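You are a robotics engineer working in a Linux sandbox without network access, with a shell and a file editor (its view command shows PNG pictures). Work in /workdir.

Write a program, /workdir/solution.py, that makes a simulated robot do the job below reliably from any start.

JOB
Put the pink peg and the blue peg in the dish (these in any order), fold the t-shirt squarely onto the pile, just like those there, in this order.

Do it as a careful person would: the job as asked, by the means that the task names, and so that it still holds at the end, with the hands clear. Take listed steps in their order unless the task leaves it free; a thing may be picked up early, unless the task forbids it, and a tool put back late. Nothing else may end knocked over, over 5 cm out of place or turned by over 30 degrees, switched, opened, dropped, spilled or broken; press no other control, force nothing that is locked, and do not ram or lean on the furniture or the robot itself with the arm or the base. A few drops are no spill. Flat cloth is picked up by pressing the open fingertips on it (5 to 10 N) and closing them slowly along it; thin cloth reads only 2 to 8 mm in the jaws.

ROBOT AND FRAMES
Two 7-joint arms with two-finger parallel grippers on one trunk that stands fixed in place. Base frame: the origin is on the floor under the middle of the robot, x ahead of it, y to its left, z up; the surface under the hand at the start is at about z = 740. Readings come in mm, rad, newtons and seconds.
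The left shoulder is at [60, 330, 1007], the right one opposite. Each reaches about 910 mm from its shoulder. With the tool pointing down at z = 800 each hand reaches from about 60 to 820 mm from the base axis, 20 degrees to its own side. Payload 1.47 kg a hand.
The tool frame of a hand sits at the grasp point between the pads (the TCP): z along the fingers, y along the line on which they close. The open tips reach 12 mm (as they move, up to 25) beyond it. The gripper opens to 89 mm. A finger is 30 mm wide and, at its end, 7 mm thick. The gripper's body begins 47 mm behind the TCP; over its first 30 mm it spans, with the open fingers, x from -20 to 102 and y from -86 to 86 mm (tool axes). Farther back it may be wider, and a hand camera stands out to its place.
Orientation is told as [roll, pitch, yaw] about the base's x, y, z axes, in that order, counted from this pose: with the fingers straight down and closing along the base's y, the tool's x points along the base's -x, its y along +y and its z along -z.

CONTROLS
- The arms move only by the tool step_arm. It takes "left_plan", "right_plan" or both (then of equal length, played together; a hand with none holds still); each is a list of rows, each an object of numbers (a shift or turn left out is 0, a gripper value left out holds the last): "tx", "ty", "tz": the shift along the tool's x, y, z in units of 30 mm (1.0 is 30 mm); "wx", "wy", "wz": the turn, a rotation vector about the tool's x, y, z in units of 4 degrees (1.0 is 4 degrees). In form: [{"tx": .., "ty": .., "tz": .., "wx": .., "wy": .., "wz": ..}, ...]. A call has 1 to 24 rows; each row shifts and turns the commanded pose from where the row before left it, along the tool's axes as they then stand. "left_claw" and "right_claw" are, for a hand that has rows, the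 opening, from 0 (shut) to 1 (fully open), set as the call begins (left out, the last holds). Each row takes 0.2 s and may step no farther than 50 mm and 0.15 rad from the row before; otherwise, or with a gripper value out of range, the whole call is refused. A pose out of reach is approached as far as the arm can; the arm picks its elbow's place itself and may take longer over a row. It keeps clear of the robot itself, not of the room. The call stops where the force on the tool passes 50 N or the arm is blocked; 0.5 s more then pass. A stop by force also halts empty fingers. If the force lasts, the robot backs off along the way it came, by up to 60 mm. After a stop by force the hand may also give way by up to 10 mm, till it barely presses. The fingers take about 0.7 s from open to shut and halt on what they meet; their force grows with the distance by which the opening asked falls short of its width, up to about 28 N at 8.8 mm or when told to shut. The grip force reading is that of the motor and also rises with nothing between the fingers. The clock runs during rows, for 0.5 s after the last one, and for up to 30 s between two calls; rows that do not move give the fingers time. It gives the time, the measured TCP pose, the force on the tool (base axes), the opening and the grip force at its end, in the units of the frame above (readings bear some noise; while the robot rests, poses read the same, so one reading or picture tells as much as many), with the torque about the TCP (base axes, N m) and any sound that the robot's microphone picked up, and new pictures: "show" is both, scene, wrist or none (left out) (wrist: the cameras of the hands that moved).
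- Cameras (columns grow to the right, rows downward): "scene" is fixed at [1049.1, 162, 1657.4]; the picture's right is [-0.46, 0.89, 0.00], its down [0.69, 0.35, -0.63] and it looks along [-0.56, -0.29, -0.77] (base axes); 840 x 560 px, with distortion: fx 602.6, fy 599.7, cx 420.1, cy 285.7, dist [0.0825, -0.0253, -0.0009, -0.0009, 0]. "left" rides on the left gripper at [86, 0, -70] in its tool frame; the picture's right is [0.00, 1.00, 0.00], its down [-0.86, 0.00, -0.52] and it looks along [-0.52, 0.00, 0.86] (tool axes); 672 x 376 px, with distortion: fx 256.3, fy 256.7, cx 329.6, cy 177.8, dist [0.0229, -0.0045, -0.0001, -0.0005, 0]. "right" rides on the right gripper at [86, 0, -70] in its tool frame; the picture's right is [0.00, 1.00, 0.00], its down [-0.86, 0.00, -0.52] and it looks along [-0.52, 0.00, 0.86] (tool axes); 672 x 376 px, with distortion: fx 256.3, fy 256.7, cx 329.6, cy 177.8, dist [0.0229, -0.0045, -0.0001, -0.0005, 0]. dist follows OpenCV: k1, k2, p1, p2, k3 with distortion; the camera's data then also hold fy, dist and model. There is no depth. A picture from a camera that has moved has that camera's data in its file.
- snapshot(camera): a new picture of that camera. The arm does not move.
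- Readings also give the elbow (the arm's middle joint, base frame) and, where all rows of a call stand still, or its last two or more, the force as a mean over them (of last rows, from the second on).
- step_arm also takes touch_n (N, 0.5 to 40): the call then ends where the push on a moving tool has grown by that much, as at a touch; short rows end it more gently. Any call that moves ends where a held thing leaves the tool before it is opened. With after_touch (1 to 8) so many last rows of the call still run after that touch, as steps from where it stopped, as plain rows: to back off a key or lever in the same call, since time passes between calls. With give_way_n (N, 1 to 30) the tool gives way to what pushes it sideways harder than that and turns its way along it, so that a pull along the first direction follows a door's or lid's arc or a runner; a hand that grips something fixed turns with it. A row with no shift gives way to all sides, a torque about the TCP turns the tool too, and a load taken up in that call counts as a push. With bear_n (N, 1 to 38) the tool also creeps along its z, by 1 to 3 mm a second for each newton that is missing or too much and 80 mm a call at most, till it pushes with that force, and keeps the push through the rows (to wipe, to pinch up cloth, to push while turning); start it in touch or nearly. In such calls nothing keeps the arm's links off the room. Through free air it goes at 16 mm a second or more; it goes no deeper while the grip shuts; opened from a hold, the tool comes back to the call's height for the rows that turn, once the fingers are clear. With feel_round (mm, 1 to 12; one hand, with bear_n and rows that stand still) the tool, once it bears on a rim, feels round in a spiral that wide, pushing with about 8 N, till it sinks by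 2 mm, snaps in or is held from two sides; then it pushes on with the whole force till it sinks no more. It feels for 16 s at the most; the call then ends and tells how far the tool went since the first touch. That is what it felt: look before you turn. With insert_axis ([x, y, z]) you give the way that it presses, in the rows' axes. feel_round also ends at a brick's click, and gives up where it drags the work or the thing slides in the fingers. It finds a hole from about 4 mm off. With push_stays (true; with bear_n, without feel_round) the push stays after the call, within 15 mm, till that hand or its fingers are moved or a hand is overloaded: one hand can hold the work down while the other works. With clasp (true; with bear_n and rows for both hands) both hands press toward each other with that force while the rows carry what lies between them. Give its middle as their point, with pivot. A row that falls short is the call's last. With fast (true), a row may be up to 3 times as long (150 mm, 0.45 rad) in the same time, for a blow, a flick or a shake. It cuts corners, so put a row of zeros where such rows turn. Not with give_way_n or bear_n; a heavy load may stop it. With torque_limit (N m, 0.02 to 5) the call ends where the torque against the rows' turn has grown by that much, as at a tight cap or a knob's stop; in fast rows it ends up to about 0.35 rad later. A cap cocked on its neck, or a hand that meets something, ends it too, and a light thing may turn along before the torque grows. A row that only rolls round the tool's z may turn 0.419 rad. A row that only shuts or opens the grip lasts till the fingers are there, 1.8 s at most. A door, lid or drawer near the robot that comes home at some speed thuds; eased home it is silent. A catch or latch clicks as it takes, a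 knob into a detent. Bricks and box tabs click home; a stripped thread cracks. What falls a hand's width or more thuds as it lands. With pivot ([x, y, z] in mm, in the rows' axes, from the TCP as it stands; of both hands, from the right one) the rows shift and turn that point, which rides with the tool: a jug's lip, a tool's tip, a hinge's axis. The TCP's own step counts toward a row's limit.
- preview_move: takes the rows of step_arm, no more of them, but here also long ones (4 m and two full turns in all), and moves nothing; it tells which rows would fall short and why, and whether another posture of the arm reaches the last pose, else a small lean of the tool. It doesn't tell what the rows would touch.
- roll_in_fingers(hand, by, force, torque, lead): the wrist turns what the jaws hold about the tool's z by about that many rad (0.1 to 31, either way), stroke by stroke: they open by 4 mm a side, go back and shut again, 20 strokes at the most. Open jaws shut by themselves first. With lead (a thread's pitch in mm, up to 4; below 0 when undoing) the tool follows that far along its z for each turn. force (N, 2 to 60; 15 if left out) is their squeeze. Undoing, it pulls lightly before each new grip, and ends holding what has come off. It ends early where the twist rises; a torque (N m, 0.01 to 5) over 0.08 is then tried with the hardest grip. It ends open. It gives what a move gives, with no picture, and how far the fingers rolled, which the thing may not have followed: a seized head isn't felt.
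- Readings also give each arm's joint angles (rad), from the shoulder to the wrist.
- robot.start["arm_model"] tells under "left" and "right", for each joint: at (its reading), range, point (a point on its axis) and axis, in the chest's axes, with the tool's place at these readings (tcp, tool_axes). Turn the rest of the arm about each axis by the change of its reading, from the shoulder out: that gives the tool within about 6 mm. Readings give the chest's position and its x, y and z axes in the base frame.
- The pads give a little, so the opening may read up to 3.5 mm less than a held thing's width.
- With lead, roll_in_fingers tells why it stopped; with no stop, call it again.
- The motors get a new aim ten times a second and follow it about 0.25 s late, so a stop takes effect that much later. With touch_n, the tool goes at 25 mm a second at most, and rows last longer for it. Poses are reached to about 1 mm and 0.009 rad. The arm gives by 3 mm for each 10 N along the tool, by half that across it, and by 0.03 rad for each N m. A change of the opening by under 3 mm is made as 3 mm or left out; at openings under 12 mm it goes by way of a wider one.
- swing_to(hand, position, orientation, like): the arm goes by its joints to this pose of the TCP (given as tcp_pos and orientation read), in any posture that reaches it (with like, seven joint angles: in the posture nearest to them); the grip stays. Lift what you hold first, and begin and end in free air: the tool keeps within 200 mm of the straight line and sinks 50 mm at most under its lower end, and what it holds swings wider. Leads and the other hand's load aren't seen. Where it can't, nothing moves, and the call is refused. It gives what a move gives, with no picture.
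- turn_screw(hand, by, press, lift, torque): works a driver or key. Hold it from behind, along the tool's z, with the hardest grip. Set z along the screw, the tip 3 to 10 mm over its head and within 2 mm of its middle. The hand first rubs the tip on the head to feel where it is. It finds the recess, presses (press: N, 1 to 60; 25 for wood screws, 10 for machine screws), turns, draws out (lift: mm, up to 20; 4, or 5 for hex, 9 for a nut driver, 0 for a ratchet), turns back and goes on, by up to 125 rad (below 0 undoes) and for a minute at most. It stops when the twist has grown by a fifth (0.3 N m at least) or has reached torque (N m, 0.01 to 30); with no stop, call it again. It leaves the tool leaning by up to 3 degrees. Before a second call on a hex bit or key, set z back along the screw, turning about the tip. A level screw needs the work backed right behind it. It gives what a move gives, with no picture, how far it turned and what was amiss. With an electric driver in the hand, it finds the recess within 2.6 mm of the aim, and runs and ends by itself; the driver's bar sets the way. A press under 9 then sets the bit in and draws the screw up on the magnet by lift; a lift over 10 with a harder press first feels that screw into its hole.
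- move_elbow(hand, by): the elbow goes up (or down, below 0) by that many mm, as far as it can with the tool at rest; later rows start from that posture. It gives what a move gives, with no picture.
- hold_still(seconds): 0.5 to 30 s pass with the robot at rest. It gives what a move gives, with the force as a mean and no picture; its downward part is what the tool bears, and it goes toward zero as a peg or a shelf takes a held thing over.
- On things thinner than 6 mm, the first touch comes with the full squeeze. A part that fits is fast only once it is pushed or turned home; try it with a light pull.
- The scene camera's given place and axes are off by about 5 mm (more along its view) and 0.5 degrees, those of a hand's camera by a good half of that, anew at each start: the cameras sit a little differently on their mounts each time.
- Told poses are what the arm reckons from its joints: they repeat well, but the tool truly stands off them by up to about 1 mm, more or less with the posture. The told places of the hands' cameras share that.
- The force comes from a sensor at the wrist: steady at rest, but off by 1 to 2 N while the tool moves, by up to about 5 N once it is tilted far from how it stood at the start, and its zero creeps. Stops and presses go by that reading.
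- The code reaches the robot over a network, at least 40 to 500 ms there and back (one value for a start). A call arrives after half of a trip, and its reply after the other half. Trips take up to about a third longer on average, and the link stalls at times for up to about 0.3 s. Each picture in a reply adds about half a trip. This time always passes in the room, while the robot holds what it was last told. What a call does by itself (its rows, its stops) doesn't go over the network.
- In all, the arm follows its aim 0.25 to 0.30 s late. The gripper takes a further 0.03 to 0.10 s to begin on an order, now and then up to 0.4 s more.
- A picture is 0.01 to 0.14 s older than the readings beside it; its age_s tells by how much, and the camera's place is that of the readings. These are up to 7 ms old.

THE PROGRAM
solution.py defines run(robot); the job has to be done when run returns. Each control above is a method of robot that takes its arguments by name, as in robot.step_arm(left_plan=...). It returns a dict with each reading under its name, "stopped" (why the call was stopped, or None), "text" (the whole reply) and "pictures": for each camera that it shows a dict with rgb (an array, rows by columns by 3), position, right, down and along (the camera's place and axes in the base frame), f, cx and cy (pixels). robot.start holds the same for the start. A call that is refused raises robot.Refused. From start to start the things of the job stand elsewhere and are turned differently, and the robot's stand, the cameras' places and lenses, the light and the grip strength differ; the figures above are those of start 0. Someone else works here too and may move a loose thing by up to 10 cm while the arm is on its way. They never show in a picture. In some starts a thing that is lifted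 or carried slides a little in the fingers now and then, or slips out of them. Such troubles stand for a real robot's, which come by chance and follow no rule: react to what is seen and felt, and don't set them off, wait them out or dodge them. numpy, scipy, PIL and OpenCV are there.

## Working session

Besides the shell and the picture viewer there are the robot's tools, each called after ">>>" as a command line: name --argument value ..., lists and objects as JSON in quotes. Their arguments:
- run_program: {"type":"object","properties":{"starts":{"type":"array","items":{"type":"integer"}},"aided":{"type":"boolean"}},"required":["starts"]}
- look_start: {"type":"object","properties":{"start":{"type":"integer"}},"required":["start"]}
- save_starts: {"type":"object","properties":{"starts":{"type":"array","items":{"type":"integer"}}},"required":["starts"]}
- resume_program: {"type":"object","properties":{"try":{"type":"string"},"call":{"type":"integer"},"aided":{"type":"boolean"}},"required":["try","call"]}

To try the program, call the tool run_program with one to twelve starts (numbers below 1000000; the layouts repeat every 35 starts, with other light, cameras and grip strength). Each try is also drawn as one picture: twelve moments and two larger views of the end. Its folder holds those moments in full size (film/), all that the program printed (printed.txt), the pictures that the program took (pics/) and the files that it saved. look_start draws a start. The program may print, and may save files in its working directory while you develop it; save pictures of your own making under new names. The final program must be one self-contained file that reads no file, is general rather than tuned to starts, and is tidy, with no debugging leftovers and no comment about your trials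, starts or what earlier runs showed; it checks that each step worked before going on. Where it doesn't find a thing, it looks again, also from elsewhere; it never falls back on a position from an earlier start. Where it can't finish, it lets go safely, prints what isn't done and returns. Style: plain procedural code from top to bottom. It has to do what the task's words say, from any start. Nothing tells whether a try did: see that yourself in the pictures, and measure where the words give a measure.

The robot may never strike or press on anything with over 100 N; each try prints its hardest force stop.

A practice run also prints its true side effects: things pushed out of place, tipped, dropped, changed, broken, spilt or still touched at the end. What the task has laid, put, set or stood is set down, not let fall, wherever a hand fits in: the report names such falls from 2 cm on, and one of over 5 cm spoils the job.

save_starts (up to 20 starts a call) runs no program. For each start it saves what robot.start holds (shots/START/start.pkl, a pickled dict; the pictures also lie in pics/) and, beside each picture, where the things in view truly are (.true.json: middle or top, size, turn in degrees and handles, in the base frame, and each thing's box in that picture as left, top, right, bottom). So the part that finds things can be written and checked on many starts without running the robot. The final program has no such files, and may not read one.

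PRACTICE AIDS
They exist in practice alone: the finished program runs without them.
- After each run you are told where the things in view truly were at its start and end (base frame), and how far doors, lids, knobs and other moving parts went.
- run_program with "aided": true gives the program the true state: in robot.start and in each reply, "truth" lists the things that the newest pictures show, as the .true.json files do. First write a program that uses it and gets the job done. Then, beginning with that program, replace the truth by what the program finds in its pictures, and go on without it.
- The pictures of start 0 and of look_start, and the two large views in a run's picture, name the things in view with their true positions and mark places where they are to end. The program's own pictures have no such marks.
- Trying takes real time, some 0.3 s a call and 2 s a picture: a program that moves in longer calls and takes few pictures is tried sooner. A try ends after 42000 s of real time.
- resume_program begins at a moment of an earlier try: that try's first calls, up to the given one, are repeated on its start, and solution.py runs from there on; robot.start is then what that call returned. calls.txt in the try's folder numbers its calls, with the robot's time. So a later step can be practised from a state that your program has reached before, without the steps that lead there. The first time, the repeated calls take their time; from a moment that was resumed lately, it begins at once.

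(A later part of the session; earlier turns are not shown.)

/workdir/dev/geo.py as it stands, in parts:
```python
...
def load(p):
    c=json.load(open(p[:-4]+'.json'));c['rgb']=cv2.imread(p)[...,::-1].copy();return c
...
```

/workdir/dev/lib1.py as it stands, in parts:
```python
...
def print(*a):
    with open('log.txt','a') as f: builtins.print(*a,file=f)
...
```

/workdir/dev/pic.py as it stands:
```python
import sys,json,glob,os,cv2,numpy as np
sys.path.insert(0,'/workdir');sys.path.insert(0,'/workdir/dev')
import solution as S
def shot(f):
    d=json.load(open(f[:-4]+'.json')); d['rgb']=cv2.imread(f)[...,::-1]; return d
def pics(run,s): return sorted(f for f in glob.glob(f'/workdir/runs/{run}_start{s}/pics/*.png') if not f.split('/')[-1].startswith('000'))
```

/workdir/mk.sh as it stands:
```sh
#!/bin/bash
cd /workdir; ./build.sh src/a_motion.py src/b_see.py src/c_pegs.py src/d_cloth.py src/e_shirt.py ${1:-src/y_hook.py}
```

```bash
cd /workdir && ./mk.sh >/dev/null; rm -f viz/a.jpg; python dev/halfstat.py 027 031 032 061 2>&1 | tee /tmp/hs.txt; cp viz/a.jpg /tmp/half.jpg; python dev/landstat.py 027 031 032 061 2>&1 | tee /tmp/ls.txt; cp /tmp/half.jpg viz/half.jpg
```

```text
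027 1226 ang   5 hem   76  -83 turn/lean [0, 0, 0, 5] | near   20 far  21 left  -0 right   1
027 1228 ang  -0 hem   89  -73 turn/lean [0, 20, 0, 0] | near   20 far  14 left   2 right  -4
027 1231 ang -16 hem   93 -102 turn/lean [0, 0, 0, 15] | near   15 far  16 left   5 right  11
027 1234 ang  -5 hem   95  -70 turn/lean [20, 20, 0, 0] | near   21 far  18 left   3 right   1
027 1235 ang   4 hem   82  -87 turn/lean [0, 5, 0, 0] | near    2 far  11 left  -0 right   6
027 1239 ang  14 hem   79  -80 turn/lean [0, 20, 0, 0] | near   16 far   9 left  -1 right  -2
027 1242 ang  -0 hem   91  -83 turn/lean [0, 10, 0, 0] | near    6 far  12 left   0 right   4
027 1244 ang   4 hem   85  -77 turn/lean [10, 25, 0, 0] | near   14 far  16 left   5 right  -8
027 1247 ang  -5 hem   85  -82 turn/lean [10, 18, 0, 0] | near   16 far  13 left   5 right   0
027 1250 ang -14 hem   91  -84 turn/lean [0, 0, 0, 12] | near   25 far  24 left   1 right   5
027 1254 ang -23 hem  101  -85 turn/lean [0, 0, 0, 32] | near   13 far  17 left  13 right   5
027 1259 ang  -9 hem   88  -82 turn/lean [0, 0, 0, 20] | near   16 far  15 left   5 right   1
031 1295 ang  -0 hem   91  -75 turn/lean [0, 0, 0, 2] | near   20 far  14 left   4 right  -6
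031 1297 ang  -6 hem   96  -71 turn/lean [10, 25, 0, 0] | near    2 far   8 left   3 right   1
031 1299 ang  -2 hem   85  -82 turn/lean [0, 0, 0, 7] | near   23 far  18 left   4 right  -6
031 1300 ang  -5 hem   99  -72 turn/lean [0, 0, 0, 8] | near   19 far  20 left   1 right   3
031 1302 ang -11 hem   92  -72 turn/lean [0, 0, 0, 8] | near   22 far  15 left   2 right  -4
031 1303 ang -27 hem   86  -82 turn/lean [0, 0, 0, 22] | near   17 far  17 left   5 right  -4
031 1307 ang  -5 hem   91  -77 turn/lean [0, 0, 0, 7] | near   20 far  15 left   6 right  -1
031 1309 ang  14 hem   93  -71 turn/lean [0, 18, 0, 0] | near   19 far  14 left   3 right  -5
031 1315 ang  -4 hem   82  -87 turn/lean [0, 0, 0, 8] | near   11 far  12 left  12 right  -5
031 1321 ang -17 hem   84  -81 turn/lean [0, 0, 0, 18] | near   18 far  16 left  -6 right   7
031 1326 ang -24 hem   87  -72 turn/lean [0, 0, 0, 38] | near   20 far  16 left  -0 right  -7
031 1328 ang  18 hem   82  -80 turn/lean [0, 0, -40, 32] | near  -19 far  11 left   5 right   8
032 1376 ang  -2 hem   88  -76 turn/lean [0, 2, 0, 0] | near   25 far  20 left   0 right   2
032 1378 ang   6 hem   90  -83 turn/lean [0, 8, -20, 27] | near   16 far  18 left   1 right   9
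032 1380 ang  -4 hem   92  -76 turn/lean [0, 0, 0, 0] | near   16 far  13 left   3 right   5
032 1381 ang  25 hem   89  -82 turn/lean [0, 0, -40, 32] | near  -12 far   2 left   4 right   8
032 1383 ang  -4 hem   78  -82 turn/lean [0, 20, 0, 0] | near   20 far  11 left   5 right  -6
032 1386 ang -16 hem   93  -73 turn/lean [10, 18, 0, 0] | near   19 far  13 left   5 right  -8
032 1388 ang  21 hem   79  -95 turn/lean [0, 0, -40, 32] | near   -5 far   1 left  10 right   2
032 1392 ang   1 hem  103  -73 turn/lean [0, 0, 0, 20] | near    3 far   1 left   4 right  24
032 1393 ang  -1 hem   95  -81 turn/lean [0, 0, 0, 8] | near   19 far  16 left   0 right  10
032 1395 ang -17 hem   86  -76 turn/lean [10, 23, 0, 0] | near   23 far  15 left  -5 right   7
032 1397 ang -14 hem   80  -80 turn/lean [20, 23, 0, 0] | near    1 far   3 left   7 right  -2
061 1405 ang  -8 hem   91  -75 turn/lean [0, 5, 0, 2] | near   16 far  16 left   3 right  -3
061 1406 ang -15 hem  111  -70 turn/lean [0, 0, 0, 22] | near   13 far  12 left   1 right   7
061 1411 ang   0 hem   85  -71 turn/lean [0, 2, 0, 2] | near   24 far  20 left  -2 right   4
061 1414 ang  14 hem   87  -83 turn/lean [0, 18, 0, 0] | near   25 far  20 left   4 right  -4
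061 1416 ang  19 hem   88  -83 turn/lean [0, 0, -40, 25] | near   -6 far   8 left   3 right   9
061 1419 ang   9 hem   86  -73 turn/lean [0, 18, 0, 0] | near   19 far  21 left   3 right  -4
061 1423 ang  14 hem   98  -69 turn/lean [0, 5, -40, 25] | near  -13 far  -8 left   8 right   7
061 1424 ang  25 hem   94  -81 turn/lean [0, 0, -40, 28] | near   11 far  19 left   4 right   6
061 1427 ang   3 hem   93  -90 turn/lean [0, 0, -10, 18] | near   19 far  21 left   5 right   4
061 1429 ang -23 hem   80  -88 turn/lean [0, 0, 0, 28] | near   19 far  19 left  -4 right   1
061 1432 ang -11 hem   80  -94 turn/lean [20, 20, 0, 0] | near    1 far  12 left   9 right  -1
061 1433 ang  16 hem  103  -79 turn/lean [0, 0, -30, 28] | near   -6 far   5 left   8 right  15
027 1226 pile [ 384 -430]   3 near -112 far  127 R  -94 L   99 fold [-104 -111 -103] mid [5 2 2] bulge 8 -1
027 1228 pile [ 378 -486]  -3 near -117 far  115 R  -89 L  103 fold [-112 -116 -109] mid [ 0  7 14] bulge 7 -1
027 1231 pile [ 395 -112]   5 near -112 far  123 R -112 L  113 fold [-107 -110 -104] mid [ 0  4 -1] bulge 32 -1
027 1234 pile [ 382 -486]  -3 near -112 far  121 R  -93 L  101 fold [-103 -110 -107] mid [0 3 5] bulge 7 1
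027 1235 pile [ 378 -450] -16 near -125 far  104 R  -95 L  101 fold [-118 -124 -117] mid [0 6 8] bulge 6 -1
027 1239 pile [ 370 -449]  -9 near -115 far  118 R  -98 L  111 fold [-107 -114 -108] mid [1 4 9] bulge 20 1
027 1242 pile [ 333 -478]  -4 near -110 far  125 R  -98 L   93 fold [-101 -109 -105] mid [ 3  0 -2] bulge 7 1
027 1244 pile [ 369 -477]  22 near -107 far  128 R -106 L  113 fold [ -98 -106 -103] mid [-6  4  9] bulge 26 1
027 1247 pile [ 348 -436]  15 near -112 far  123 R  -90 L   94 fold [-109 -111 -104] mid [0 1 1] bulge 6 1
027 1250 pile [ 352 -170] -11 near -109 far  121 R  -90 L   98 fold [-104 -108 -103] mid [2 2 4] bulge 9 -1
027 1254 pile [430   8]  31 near -112 far  122 R  -94 L  107 fold [-105 -111 -107] mid [-3  2  8] bulge 26 1
027 1259 pile [ 446 -199]  -8 near -118 far  122 R -106 L   91 fold [-110 -117 -108] mid [-3 -4  0] bulge 20 -1
031 1295 pile [ 350 -366]   7 near -117 far  129 R  -97 L   93 fold [-112 -116 -109] mid [-2  0  3] bulge 10 -1
031 1297 pile [ 337 -439]  -2 near -115 far  117 R  -97 L   95 fold [-103 -113 -110] mid [-1 -1 -3] bulge 11 1
031 1299 pile [ 373 -329] -20 near -114 far  121 R  -84 L  100 fold [-107 -113 -107] mid [2 6 9] bulge 5 -1
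031 1300 pile [ 400 -328]   4 near -108 far  128 R -102 L  106 fold [-100 -106 -104] mid [2 3 1] bulge 18 1
031 1302 pile [ 449 -280] -10 near -111 far  122 R  -91 L   96 fold [ -97 -107 -104] mid [3 2 3] bulge 7 1
031 1303 pile [387   7]  16 near -106 far  127 R -102 L  100 fold [ -99 -104 -102] mid [-4 -2  0] bulge 22 -1
031 1307 pile [ 433 -330]  -8 near -108 far  119 R  -90 L   94 fold [ -99 -107 -104] mid [1 2 1] bulge 6 1
031 1309 pile [ 373 -448] -10 near -118 far  118 R -100 L  101 fold [-109 -117 -111] mid [0 1 0] bulge 28 -1
031 1315 pile [ 423 -367] -26 near -119 far  122 R  -88 L  103 fold [-111 -118 -111] mid [4 7 8] bulge 7 1
031 1321 pile [ 328 -112]   9 near -110 far  122 R  -94 L   98 fold [-103 -109 -103] mid [-4 -2 -1] bulge 18 1
031 1326 pile [375  53] -23 near -116 far  123 R -100 L  101 fold [-102 -115 -108] mid [1 1 8] bulge 20 -1
031 1328 pile [ 376 -272] -21 near -112 far  113 R  -91 L   97 fold [-108 -112 -108] mid [0 3 6] bulge 7 -1
032 1376 pile [ 327 -396]   0 near -111 far  121 R  -98 L  104 fold [-105 -111 -105] mid [-1  4  0] bulge 23 1
032 1378 pile [ 414 -333] -21 near -110 far  125 R  -97 L  103 fold [-102 -109 -104] mid [-5  1  7] bulge 8 -1
032 1380 pile [ 452 -319]  32 near -111 far  115 R  -99 L   92 fold [-102 -110 -105] mid [-6 -2 -4] bulge 12 1
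032 1381 pile [ 362 -293]   6 near -112 far  116 R  -94 L  100 fold [-106 -111 -105] mid [1 5 5] bulge 8 -1
032 1383 pile [ 398 -396]  15 near -114 far  118 R  -96 L   90 fold [-105 -113 -104] mid [-1 -2 -2] bulge 6 1
032 1386 pile [ 454 -342]  -5 near -108 far  123 R  -98 L   96 fold [ -97 -106 -101] mid [ 2  0 -1] bulge 6 1
032 1388 pile [ 346 -318]  -4 near -124 far   96 R  -94 L   95 fold [-117 -124 -118] mid [0 0 0] bulge 4 1
1389 none
032 1392 pile [ 345 -296]  -6 near -122 far  110 R -112 L   80 fold [-114 -121 -113] mid [ -8 -14 -15] bulge 33 -1
032 1393 pile [ 333 -335]  -1 near -115 far  124 R  -94 L  103 fold [-108 -113 -110] mid [0 4 3] bulge 12 1
032 1395 pile [ 430 -347] -25 near -109 far  119 R  -95 L  104 fold [-103 -108 -104] mid [6 5 5] bulge 9 1
032 1397 pile [ 432 -404]  -1 near -114 far  113 R  -89 L   94 fold [-103 -112 -109] mid [0 1 2] bulge 7 -1
061 1405 pile [ 400 -328]   4 near -108 far  130 R  -97 L  106 fold [-102 -106  -98] mid [-2  5 12] bulge 11 -1
061 1406 pile [ 394 -106]   5 near -111 far  124 R  -91 L   93 fold [-104 -109 -106] mid [-1  2  0] bulge 11 1
061 1411 pile [ 331 -397]   0 near -107 far  125 R  -91 L   91 fold [-103 -107 -101] mid [-4  0  0] bulge 9 1
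061 1414 pile [ 381 -441]  -9 near -105 far  122 R  -85 L  103 fold [ -97 -103  -99] mid [ 4  6 10] bulge 4 1
061 1416 pile [ 360 -296]   6 near -115 far  115 R  -98 L   89 fold [-106 -113 -107] mid [ 0 -4 -5] bulge 11 -1
061 1419 pile [ 369 -476]  23 near -111 far  128 R -108 L   94 fold [ -96 -109 -104] mid [-6 -6 -3] bulge 15 -1
061 1423 pile [ 351 -316]  -5 near -111 far  109 R -104 L  101 fold [-104 -110 -104] mid [ 0  0 -2] bulge 10 -1
061 1424 pile [ 365 -349]  12 near -108 far  126 R -113 L  101 fold [ -99 -108 -102] mid [ 1 -3 -3] bulge 26 -1
061 1427 pile [ 350 -293]  -6 near -108 far  126 R  -95 L  105 fold [ -99 -106 -104] mid [0 0 6] bulge 18 1
061 1429 pile [429   5]  31 near -114 far  118 R -100 L   95 fold [-106 -113 -108] mid [ 0 -1 -3] bulge 8 -1
061 1432 pile [ 433 -404]   0 near -115 far  113 R  -94 L  110 fold [-109 -115 -111] mid [ 0  7 11] bulge 5 1
061 1433 pile [ 374 -272] -19 near -114 far  114 R -116 L   99 fold [-103 -113 -108] mid [-3 -9 -9] bulge 41 -1
[-112.6  120.   -97.    99.  -105.1 -111.8 -106.6   -0.5    1.2    2.4
   13.4] [4.5 6.7 7.2 6.5 5.  4.6 4.  3.2 4.4 6.  8.8]
```

View /workdir/viz/half.jpg

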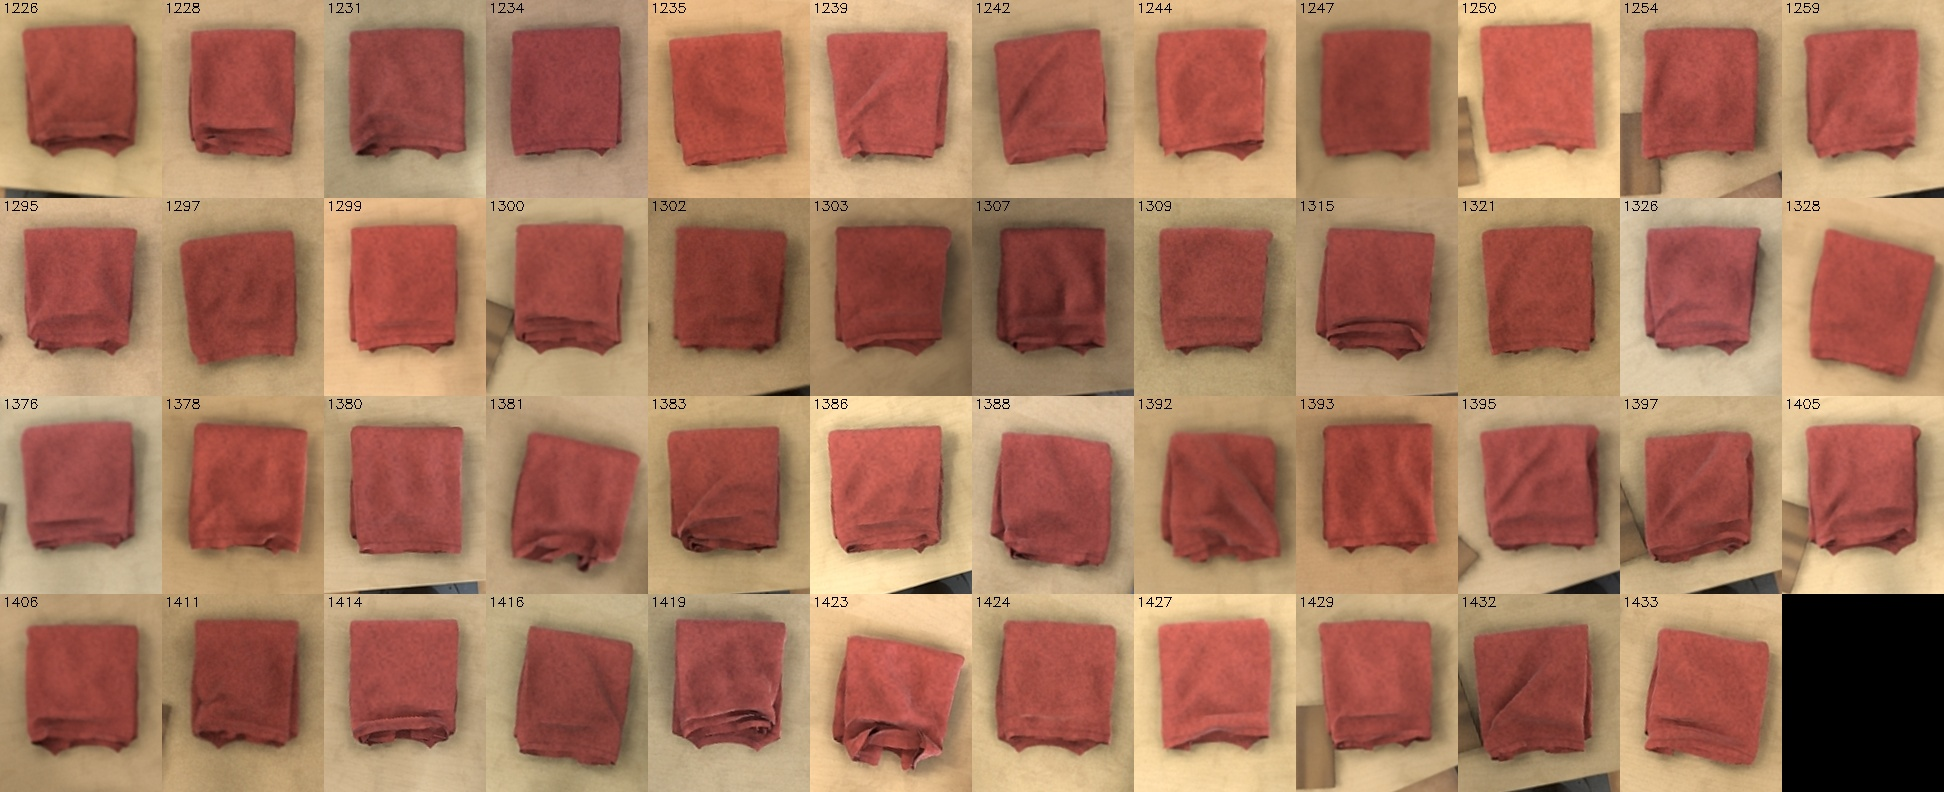

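View /workdir/viz/a.jpg

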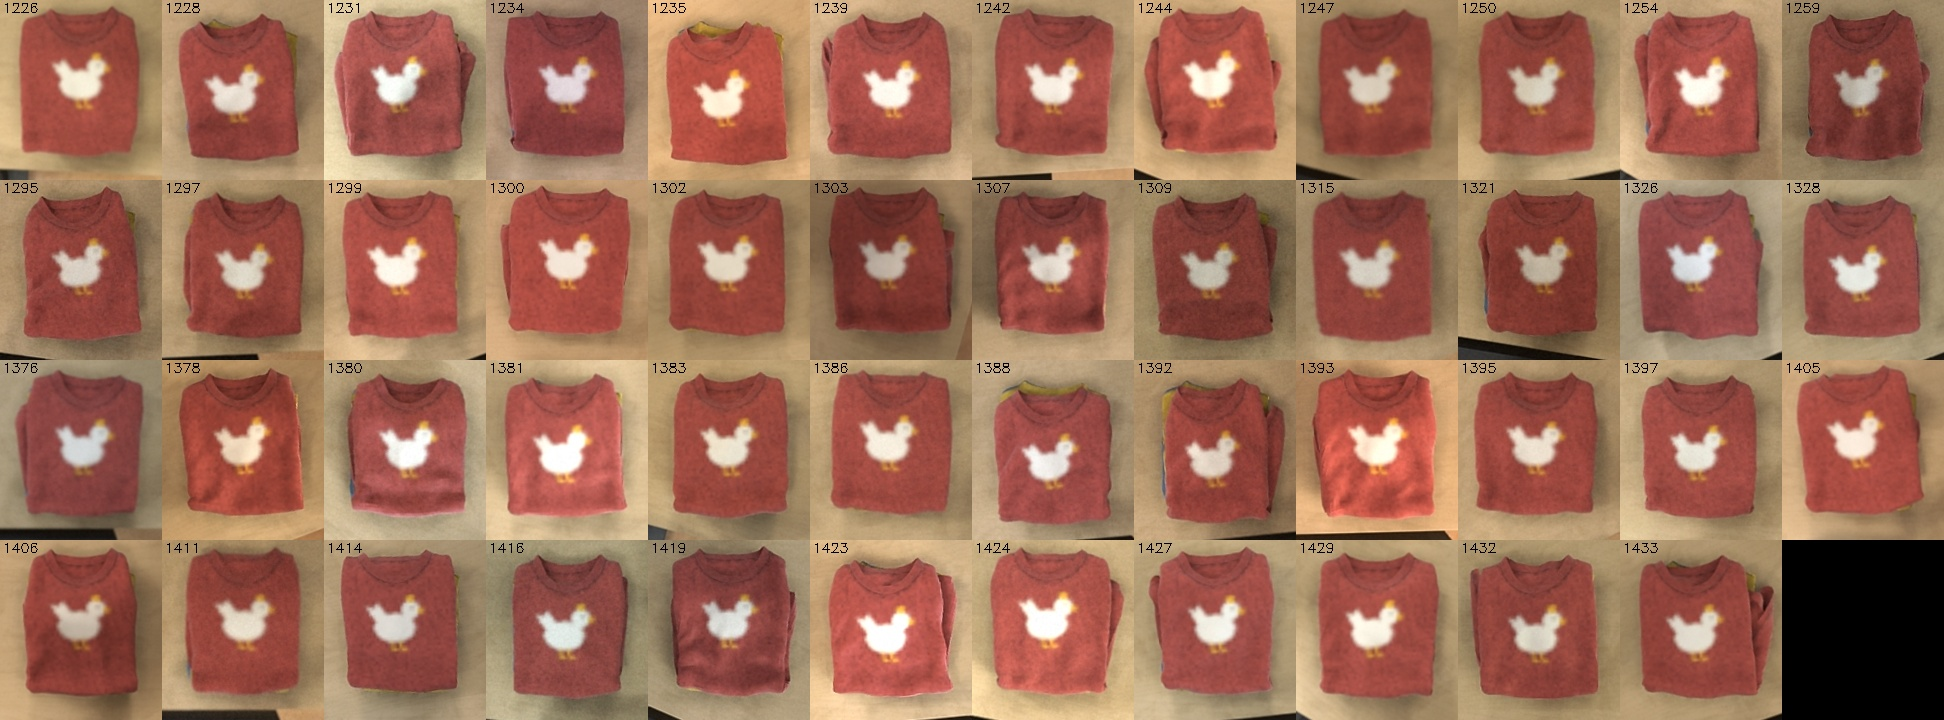

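```bash
cd /workdir && grep -n "#dev" src/*.py | cut -c1-220; cat src/y_hook.py; cat build.sh; cat dev/state.py; cat dev/tk.sh; ls; sed -n 160,175p runs/032_start1376/calls.txt; grep -l -i "open end\|by its shoulders\|by the shoulders" runs/*/solution.py src/* | head
```

```text
src/a_motion.py:7:import os, time, pickle  #dev
src/a_motion.py:41:def note(*a):  #dev
src/a_motion.py:42:    with open("log.txt", "a") as f: print(*[np.round(x, 1).tolist() if isinstance(x, (np.ndarray, float)) else x for x in a], file=f)  #dev
src/a_motion.py:43:def start_no(): return int(os.getcwd().split("start")[-1].split("_")[0])  #dev
src/a_motion.py:44:def V(): return start_no() // 35 % 2  #dev
src/a_motion.py:45:def W(): return start_no() // 70 % 2  #dev
src/a_motion.py:46:def true(name): return now["truth"].get(name, {})  #dev
src/a_motion.py:86:    t0 = time.time()  #dev
src/a_motion.py:90:        note("REFUSED", name, arguments.get("hand"), arguments.get("position"), str(refusal)[:200])  #dev
src/a_motion.py:94:    now["n"] += 1  #dev
src/a_motion.py:95:    for t in reply.get("truth") or []: now["truth"][t["name"]] = t  #dev
src/a_motion.py:96:    r = now["reading"]  #dev
src/a_motion.py:97:    note("#%d %s t=%.1f real=%.0f" % (now["n"], name[:4], r["t"], time.time() - t0), *[f"{h[0]} {np.round(pose_of(h)).astype(int).tolist()} F{r[h + '_wrist_force']} w{r[h + '_gripper_width']}" for h in
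src/a_motion.py:227:    for h in paths:  #dev
src/a_motion.py:228:        if length(pose_of(h)[:3] - paths[h][-1][:3]) > 8: note("   SHORT", h, paths[h][-1], pose_of(h), now["reading"][h + "_joint angles"])  #dev
src/b_see.py:21:    now["shot"] = shot  #dev
src/b_see.py:22:    return with_tints(shot)  #dev
src/b_see.py:23:def with_tints(shot):  #dev
src/b_see.py:135:def dump(tag, xy):  #dev
src/b_see.py:136:    shot = now["shot"]; now["k"] = now.get("k", 0) + 1; c = int((xy[1] + 1000) / 2); c = min(max(c, 150), 950)  #dev
src/b_see.py:137:    im = np.nan_to_num(flatten(shot, shot["rgb"].astype("f4"), 785 if tag[0] == "p" else 745)[c - 150:c + 150, 10:350]).astype("u1")  #dev
src/b_see.py:138:    cv2.imwrite("x_%s_%02d.png" % (tag, now["k"]), cv2.flip(cv2.transpose(im), -1)[..., ::-1])  #dev
src/b_see.py:139:    t = true("red t-shirt")  #dev
src/b_see.py:140:    note("LOOK", tag, now["k"], *([np.array(t["own_corners"]).astype(int), np.array(t["neck"]).astype(int), t["lies_open"], t["top_z"]] if t else []))  #dev
src/c_pegs.py:34:    note("PEG", colour, peg["middle"], peg["axis"], peg["long"], peg["short"], true(colour + " peg").get("centre"), true(colour + " peg").get("yaw"))  #dev
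src/c_pegs.py:54:    note("DISH", dish["middle"], dish["axis"], dish["long"], dish["short"], true("dish").get("centre"), true("dish").get("yaw"))  #dev
src/d_cloth.py:158:    dump(now["tag"], hint)  #dev
src/d_cloth.py:190:    note("FRAME", *min(choices, key=lambda choice: choice[0]))  #dev
src/e_shirt.py:28:    note("HALF", half)  #dev
src/e_shirt.py:58:        note("HEM", hem[0], hem[1], length(left - right), np.ptp(edge), widths)  #dev
src/e_shirt.py:94:    note("FLAT", frame[0], frame[1], hem - collar, widths)  #dev
src/e_shirt.py:106:    note("NECK", *tips, spans(points, 0, middle[1:])[0, 0])  #dev
src/e_shirt.py:116:    now["tag"] = "heap"  #dev
src/e_shirt.py:127:            now["tag"] = "flat"  #dev
src/e_shirt.py:130:            now["tag"] = "drag"  #dev
src/e_shirt.py:134:            now["tag"] = "F"  #dev
src/e_shirt.py:143:    dump("held", frame[0])  #dev
src/e_shirt.py:148:    note("HELD", side, edge.astype(int))  #dev
src/e_shirt.py:193:            now["tag"] = "side" + "rl"[side > 0] + "2"  #dev
src/e_shirt.py:199:            now["tag"] = "side" + "rl"[side > 0] + "3"  #dev
src/e_shirt.py:208:        note("SIDE", side, now["tag"][-1], done, grip, frame[0], frame[1], *[side_edge(frame, outline, s, np.linspace(-180, 180, 7)).astype(int) for s in (1, -1)], true("red t-shirt").get("top_z"))  #d
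src/e_shirt.py:219:    note("STRIP", frame[0], frame[1], collar, hem, left, right, edges)  #dev
src/e_shirt.py:233:        now["tag"] = "fold"  #dev
src/e_shirt.py:307:    note("PACKET", frame[0], frame[1], size, np.ptp(spans(points, 1, np.linspace(near + 40, far - 15, 5)), axis=1), "PILE", *goal, true("folded yellow t-shirt").get("centre"), true("folded yellow t-shi
src/e_shirt.py:320:        cv2.imwrite("y_hang.png", call("snapshot", camera="scene")["pictures"]["scene"]["rgb"][..., ::-1])  #dev
src/e_shirt.py:328:    packet = see_shirt(look(frame[0], 400), PILE_TOP + 10)  #dev
src/e_shirt.py:329:    dump("pile", frame[0])  #dev
src/e_shirt.py:330:    if packet: points = seen_from(frame, packet["outline"]); note("END", points.min(axis=0), points.max(axis=0), *spans(points, 1, np.linspace(-80, 60, 8)).T.astype(int), true("red t-shirt").get("top_z
src/e_shirt.py:331:    return packet  #dev
src/e_shirt.py:346:    note("BULGE", *bulges[0], *bulges[1])  #dev
src/e_shirt.py:437:    now.update(n=0, truth={t["name"]: t for t in robot.start.get("truth") or []})  #dev
src/e_shirt.py:438:    if dev_hook(robot): return  #dev
src/y_hook.py:1:def dev_hook(robot):  #dev
src/y_hook.py:2:    return False  #dev
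src/z_dry.py:4:    now.update(n=0, truth={t["name"]: t for t in robot.start.get("truth") or []})  #dev
src/z_exp8.py:12:    now.update(n=0, truth={t["name"]: t for t in robot.start.get("truth") or []})  #dev
src/z_pegtest.py:1:def dev_hook(robot):  #dev
src/z_pegtest.py:2:    print("missing", put_pegs_in_dish()); park("left"); return True  #dev
def dev_hook(robot):  #dev
    return False  #dev
#!/bin/bash
# build.sh parts... -> solution.py (dev build)
cat "$@" > /workdir/solution.py && python -m py_compile /workdir/solution.py && echo built
# state.py run starts : saves the arguments of the first lay_on_pile and names the call to resume from
import sys,pickle;sys.path.insert(0,'/workdir/dev')
from rep2 import *
class Stop(Exception): pass
for s in map(int,sys.argv[2:]):
    def grab(*a):
        pickle.dump(a,open(f'/workdir/dev/state_{s}.pkl','wb')); raise Stop
    S.lay_on_pile=grab
    try: replay(sys.argv[1],s)
    except Stop: pass
    P=pics(sys.argv[1],s); k=[i for i,f in enumerate(P) if np.allclose(shot(f)['position'],S.now['shot']['position']) and (shot(f)['rgb']==S.now['shot']['rgb']).all()][0]
    snaps=[l.split()[0] for l in open(f'/workdir/runs/{sys.argv[1]}_start{s}/calls.txt') if 'snapshot' in l]
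    a=pickle.load(open(f'/workdir/dev/state_{s}.pkl','rb'))
    print(s,P[k].split('/')[-1],len(P),len(snaps),'call',snaps[k],a[0],a[2])
#!/bin/bash
cd /workdir; grep -E "^(END|BULGE)" runs/$1/log.txt | cut -c1-230; rm -f viz/a.jpg; python - $1 <<'PY'
import glob,cv2,sys,numpy as np
fs=sorted(glob.glob(f'runs/{sys.argv[1]}/x_pile*')); ims=[cv2.resize(cv2.imread(f)[130:330,60:240],None,fx=2,fy=2,interpolation=cv2.INTER_CUBIC) for f in fs]
while len(ims)%3: ims.append(ims[0]*0)
cv2.imwrite('viz/a.jpg',np.vstack([np.hstack(ims[i:i+3]) for i in range(0,len(ims),3)]))
PY
__pycache__
build.sh
dev
final.sh
log.txt
mk.sh
pics
queue.txt
runs
shots
solution.py
src
start0
viz
160 271.1 s step_arm
161 275.3 s swing_to
162 277.6 s swing_to
163 278.9 s step_arm
164 278.9 s snapshot
165 281.3 s swing_to
166 281.4 s snapshot
167 282.6 s swing_to
168 282.8 s snapshot
169 286.4 s swing_to
170 290.2 s swing_to
171 291.6 s step_arm
172 294.1 s step_arm
173 296.7 s step_arm
174 297.6 s step_arm
175 299.7 s step_arm
```

```bash
cd /workdir; python - <<'PY'
import pickle
for s in (1376,1244,1300):
    a=pickle.load(open(f'dev/state_{s}.pkl','rb')); print(s,a[0],a[2])
PY
```

```text
1376 (array([484.99804195, -14.43779837]), np.float64(-2.353042148631003)) (array([ 327., -396.]), 0.0)
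1244 (array([ 496.31462453, -169.62773626]), np.float64(3.7081928740129895)) (array([ 369.20690918, -477.51727295]), 21.801410675048828)
1300 (array([497.82096743,  35.76853654]), np.float64(-4.692796366282292)) (array([ 400.37744141, -328.03890991]), 3.5763344764709473)
```

```bash
cd /workdir && ls -d runs/015*; for d in runs/015*; do s=${d##*start}; echo "$s W=$(( (s/35/2)%3 ))"; grep -E "^(PACKET|END|GRIP)" $d/log.txt | cut -c1-200; done; grep -n "def lay_on_pile" -A55 $(ls -d runs/015* | head -1)/solution.py; ls $(ls -d runs/015* | head -1)
```

```text
runs/015_start422
runs/015_start436
runs/015_start440
runs/015_start446
runs/015_start453
runs/015_start459
runs/015_start468
runs/015_start486
runs/015_start495
runs/015_start549
runs/015_start567
runs/015_start607
422 W=0
PACKET [503.9, -47.0] 0.0 209.0 [160.0, 178.0, 190.0, 200.0, 180.0] [204.4, 218.4] PILE [339.3, -439.1] -2.1 [340.0, -440.0, 771.0] -93.0
END [-107.7, -106.5] [121.6, 102.3] [-87, -95, -96, -99, -103, -106, -103, -98] [102, 99, 99, 98, 99, 97, 96, 95] 828.0 [340.0, -440.0, 771.0] -93.0
436 W=0
PACKET [524.5, 29.1] 13.1 207.7 [170.7, 182.9, 188.7, 186.8, 183.9] [211.2, 209.9] PILE [359.6, -292.6] 5.9 [362.0, -294.0, 771.0] -85.0
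END [-115.3, -97.5] [118.0, 98.1] [-85, -88, -90, -92, -94, -96, -96, -92] [97, 95, 97, 97, 97, 96, 95, 93] 819.0 [362.0, -294.0, 771.0] -85.0
440 W=0
PACKET [497.9, 42.3] -8.7 219.2 [166.7, 174.6, 183.8, 182.8, 182.8] [221.8, 218.6] PILE [426.4, -369.2] -26.6 [430.0, -371.0, 771.0] -117.0
END [-114.5, -113.6] [127.0, 97.5] [-88, -93, -98, -101, -105, -108, -112, -112] [94, 94, 93, 94, 93, 94, 96, 94] 816.0 [430.0, -371.0, 771.0] -117.0
446 W=0
PACKET [491.1, 214.2] -25.3 220.9 [152.9, 176.2, 188.7, 191.5, 178.9] [209.9, 223.2] PILE [329.4, -106.8] 8.5 [331.0, -109.0, 771.0] -82.0
END [-109.4, -86.3] [128.2, 115.1] [-74, -81, -82, -85, -84, -81, -77, -68] [99, 102, 105, 109, 111, 113, 114, 113] 823.0 [331.0, -109.0, 771.0] -82.0
PACKET [327.1, -91.6] 15.9 215.7 [183.5, 194.5, 192.6, 180.5, 147.5] [8.7, -3.5] PILE [329.4, -106.8] 8.5 [331.0, -109.0, 771.0] -82.0
END [-109.4, -86.3] [128.2, 115.1] [-74, -81, -82, -85, -84, -81, -77, -68] [99, 102, 105, 109, 112, 113, 114, 113] 823.0 [331.0, -109.0, 771.0] -82.0
453 W=0
PACKET [497.6, 57.3] 8.7 210.6 [162.1, 176.2, 180.5, 188.4, 123.3] [221.5, 210.6] PILE [373.7, -278.4] -18.8 [375.0, -276.0, 771.0] -110.0
END [-100.2, -95.0] [123.8, 92.3] [-93, -91, -92, -89, -91, -94, -94, -90] [87, 91, 91, 89, 88, 86, 85, 82] 822.0 [375.0, -276.0, 771.0] -110.0
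459 W=0
PACKET [483.9, 58.2] -4.9 201.9 [164.9, 176.9, 184.9, 193.2, 195.0] [200.1, 206.6] PILE [371.9, -330.2] -20.7 [374.0, -331.0, 771.0] -112.0
END [-113.0, -99.9] [112.8, 108.4] [-90, -92, -95, -98, -98, -99, -98, -95] [108, 100, 99, 99, 95, 96, 92, 88] 820.0 [374.0, -331.0, 771.0] -112.0
468 W=0
PACKET [550.4, 2.8] -0.5 214.5 [162.0, 178.0, 190.0, 196.0, 196.0] [221.0, 218.1] PILE [418.7, -327.7] -20.0 [417.0, -333.0, 771.0] -112.0
END [-111.3, -99.3] [127.9, 110.0] [-98, -97, -94, -96, -98, -98, -93, -85] [103, 104, 104, 107, 107, 108, 110, 106] 823.0 [417.0, -333.0, 771.0] -112.0
486 W=0
PACKET [483.5, 373.4] -36.0 213.4 [166.0, 182.0, 193.7, 198.8, 173.7] [212.1, 224.3] PILE [380.8, 55.7] -23.8 [378.0, 53.0, 771.0] -114.0
END [-104.6, -126.1] [128.8, 105.1] [-75, -84, -90, -94, -99, -104, -110, -114] [94, 101, 104, 102, 102, 104, 103, 102] 818.0 [378.0, 53.0, 771.0] -114.0
495 W=1
PACKET [493.7, 24.9] -8.6 220.1 [170.3, 178.8, 178.8, 180.8, 186.1] [8.1, 13.3] PILE [400.7, -331.1] 3.7 [403.0, -331.0, 771.0] -87.0
END [-102.0, -96.8] [122.3, 95.4] [-94, -95, -92, -89, -87, -84, -79, -74] [84, 86, 89, 92, 95, 94, 92, 93] 822.0 [403.0, -331.0, 771.0] -87.0
549 W=1
PACKET [516.0, -21.8] 21.6 215.4 [174.9, 181.2, 187.2, 191.3, 198.3] [18.8, 5.1] PILE [359.5, -356.6] 9.7 [364.0, -353.0, 771.0] -80.0
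END [-111.9, -85.3] [127.9, 164.5] [-22, -44, -55, -67, -74, -80, -81, -82] [164, 155, 153, 154, 162, 155, 150, 82] 836.0 [364.0, -353.0, 771.0] -80.0
PACKET [353.7, -318.0] -21.1 255.8 [164.6, 213.5, 169.0, 176.0, 134.8] [220.8, 248.2] PILE [359.5, -356.6] 9.7 [364.0, -353.0, 771.0] -80.0
END [-137.8, -77.4] [136.0, 149.6] [-22, -46, -61, -65, -66, -69, -71, -72] [128, 140, 143, 146, 142, 133, 89, 88] 839.0 [364.0, -353.0, 771.0] -80.0
567 W=2
PACKET [495.0, 94.6] -10.2 217.3 [179.6, 179.6, 183.2, 177.3, 174.6] [14.7, 5.0] PILE [447.6, -278.1] -11.3 [449.0, -283.0, 771.0] -101.0
END [-90.6, -90.4] [124.3, 107.7] [-73, -78, -84, -88, -90, -88, -87, -84] [41, 106, 104, 102, 97, 93, 89, 88] 828.0 [449.0, -283.0, 771.0] -101.0
PACKET [448.5, -273.4] -14.9 189.8 [186.3, 188.2, 178.0, 172.8, 143.6] [210.5, 198.0] PILE [447.6, -278.1] -11.3 [449.0, -283.0, 771.0] -101.0
END [-96.5, -99.8] [98.8, 102.6] [-95, -95, -97, -99, -98, -84, -81, -82] [84, 98, 102, 102, 100, 101, 99, 95] 840.0 [436.0, -269.0, 771.0] -107.0
607 W=2
PACKET [498.2, 40.8] -13.4 213.2 [164.9, 171.7, 175.6, 185.3, 203.3] [15.7, 3.3] PILE [428.9, -331.4] -8.1 [431.0, -332.0, 771.0] -98.0
END [-74.7, -85.8] [144.0, 114.7] [0, -83, -84, -84, -83, -82, -81, -79] [0, 114, 110, 111, 104, 101, 96, 90] 823.0 [432.0, -332.0, 771.0] -98.0
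PACKET [430.2, -322.0] -12.3 177.6 [196.5, 186.8, 174.2, 162.5, 118.9] [187.5, 188.6] PILE [428.9, -331.4] -8.1 [432.0, -332.0, 771.0] -98.0
END [-120.5, -107.9] [85.7, 104.2] [-105, -106, -107, -106, -103, -99, -92, -81] [83, 100, 103, 101, 98, 96, 93, 86] 832.0 [431.0, -332.0, 771.0] -98.0
979:def lay_on_pile(frame, outline, goal, floor):
980-    """Lifts the packet by its fold and lays it on the pile toward the robot, its collar up. True if it was held.
981-
982-    On the table the fold is the packet's far end, on the pile its near end.
983-    """
984-    near, far = seen_from(frame, outline)[:, 0].min(), seen_from(frame, outline)[:, 0].max()
985-    frame = centred(frame, outline, near + 45, far - 35)
986-    way, points = 1 if (floor == TABLE) != bool(W()) else -1, seen_from(frame, outline)
987-    half = GRIP_HALF + 4 * bool(W())
988-    edges = spans(points, 0, [half, -half])[:, max(way, 0)]
989-    size = (way * (edges.mean() - points[:, 0])).max() - (0 if floor == TABLE else 16) + 6 * bool(W())
990-    note("PACKET", frame[0], frame[1], size, np.ptp(spans(points, 1, np.linspace(near + 40, far - 15, 5)), axis=1), edges - near, "PILE", *goal, true("folded yellow t-shirt").get("centre"), true("folded yellow t-shirt").get("yaw"))  #dev
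991-    done = pinch({hand: (place_in(frame, edge - 12 * way, side * half), frame[1] + 90 * side)
992-                  for (hand, side), edge in zip(OUTWARD.items(), edges)}, 52 if W() else 44, floor=floor, thick=45,
993-                 slant=-way * unit(frame[1]) * 10 * (W() == 2))
994-    if done:
995-        routes = laying_routes(goal, size)
996-        carry(side_routes(frame, [(edges.mean() - 60 * way, half, floor + 160),
997-                                  (edges.mean() - 100 * way, half, PILE_TOP + 260)]), step=35)
998-        if W(): cv2.imwrite("y_hang.png", call("snapshot", camera="scene")["pictures"]["scene"]["rgb"][..., ::-1])  #dev
999-        carry({hand: route[:1] for hand, route in routes.items()}, side_headings(goal), step=30)
1000-        carry({hand: route[1:] for hand, route in routes.items()}, side_headings(goal), step=30)
1001-    let_go(BOTH, (20 if W() else -20) * unit(goal[1]), 44)
1002-    return done
1003-
1004-
1005-def misfit(frame):
1006-    """The packet's outline on the pile, and by how much its edges (near, far, right, left) stand beyond the pile's."""
1007-    shirt = see_shirt(look(frame[0], 400), PILE_TOP + 10)
1008-    dump("pile", frame[0])  #dev
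1009-    if shirt is None:
1010-        return None, np.full(4, np.inf)
1011-    points = seen_from(frame, shirt["outline"])
1012-    sides = spans(points, 1, np.linspace(-80, 60, 8))
1013-    note("END", points.min(axis=0), points.max(axis=0), *sides.T.astype(int), true("red t-shirt").get("top_z"), true("folded yellow t-shirt").get("centre"), true("folded yellow t-shirt").get("yaw"))  #dev
1014-    ends = np.array([-points[:, 0].min(), points[:, 0].max()]) - PILE_LENGTH / 2
1015-    return shirt["outline"], np.append(ends, np.median(sides, axis=0) * [-1, 1] - PILE_WIDTH / 2)
1016-
1017-
1018-def put_on_pile(frame, outline, pile):
1019-    """True once the packet is seen lying squarely on the pile."""
1020-    home = pile_frame(pile)
1021-    if shortfall(home, 216) > 5:
1022-        slide_pile(home, shortfall(home, 216) + 10)
1023-    for _ in range(3):
1024-        pile = find_pile(pile["middle"])
1025-        if pile is None:
1026-            return False
1027-        goal = pile_frame(pile)
1028-        now["tag"] = "fold"  #dev
1029-        if lay_on_pile(frame, outline, goal, TABLE):
1030-            break
1031-        outline = find_shirt(place_in(frame, -80, 0))
1032-        if outline is None:
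1033-            return False
1034-    outline, beyond = misfit(goal)
calls.txt
film
film.png
log.txt
pics
printed.txt
solution.py
x_F_03.png
x_drag_02.png
x_flat_04.png
x_fold_11.png
x_heap_01.png
x_held_06.png
x_held_09.png
x_pile_12.png
x_sidel2_08.png
x_sidel3_10.png
x_sider2_05.png
x_sider3_07.png
```

```bash
cd /workdir && python - <<'PY'
import glob,cv2,numpy as np
rows=[]
for s in (495,549,567,607):
    d=f'runs/015_start{s}'
    f=sorted(glob.glob(d+'/x_fold*'))[0]; p=sorted(glob.glob(d+'/x_pile*'))[0]
    a=cv2.imread(f); b=cv2.imread(p); h=cv2.imread(d+'/y_hang.png')
    print(a.shape,b.shape,None if h is None else h.shape)
    a=cv2.resize(a[130:330,50:250],None,fx=1.8,fy=1.8,interpolation=cv2.INTER_CUBIC); b=cv2.resize(b[130:330,50:250],None,fx=1.8,fy=1.8,interpolation=cv2.INTER_CUBIC)
    h=cv2.resize(h[60:420,120:600],(480,360))
    rows.append(np.hstack([a,h,b]))
cv2.imwrite('viz/b.jpg',np.vstack(rows))
PY
```

```text
(340, 300, 3) (340, 300, 3) (560, 840, 3)
(340, 300, 3) (340, 300, 3) (560, 840, 3)
(340, 300, 3) (340, 300, 3) (560, 840, 3)
(340, 300, 3) (340, 300, 3) (560, 840, 3)
```

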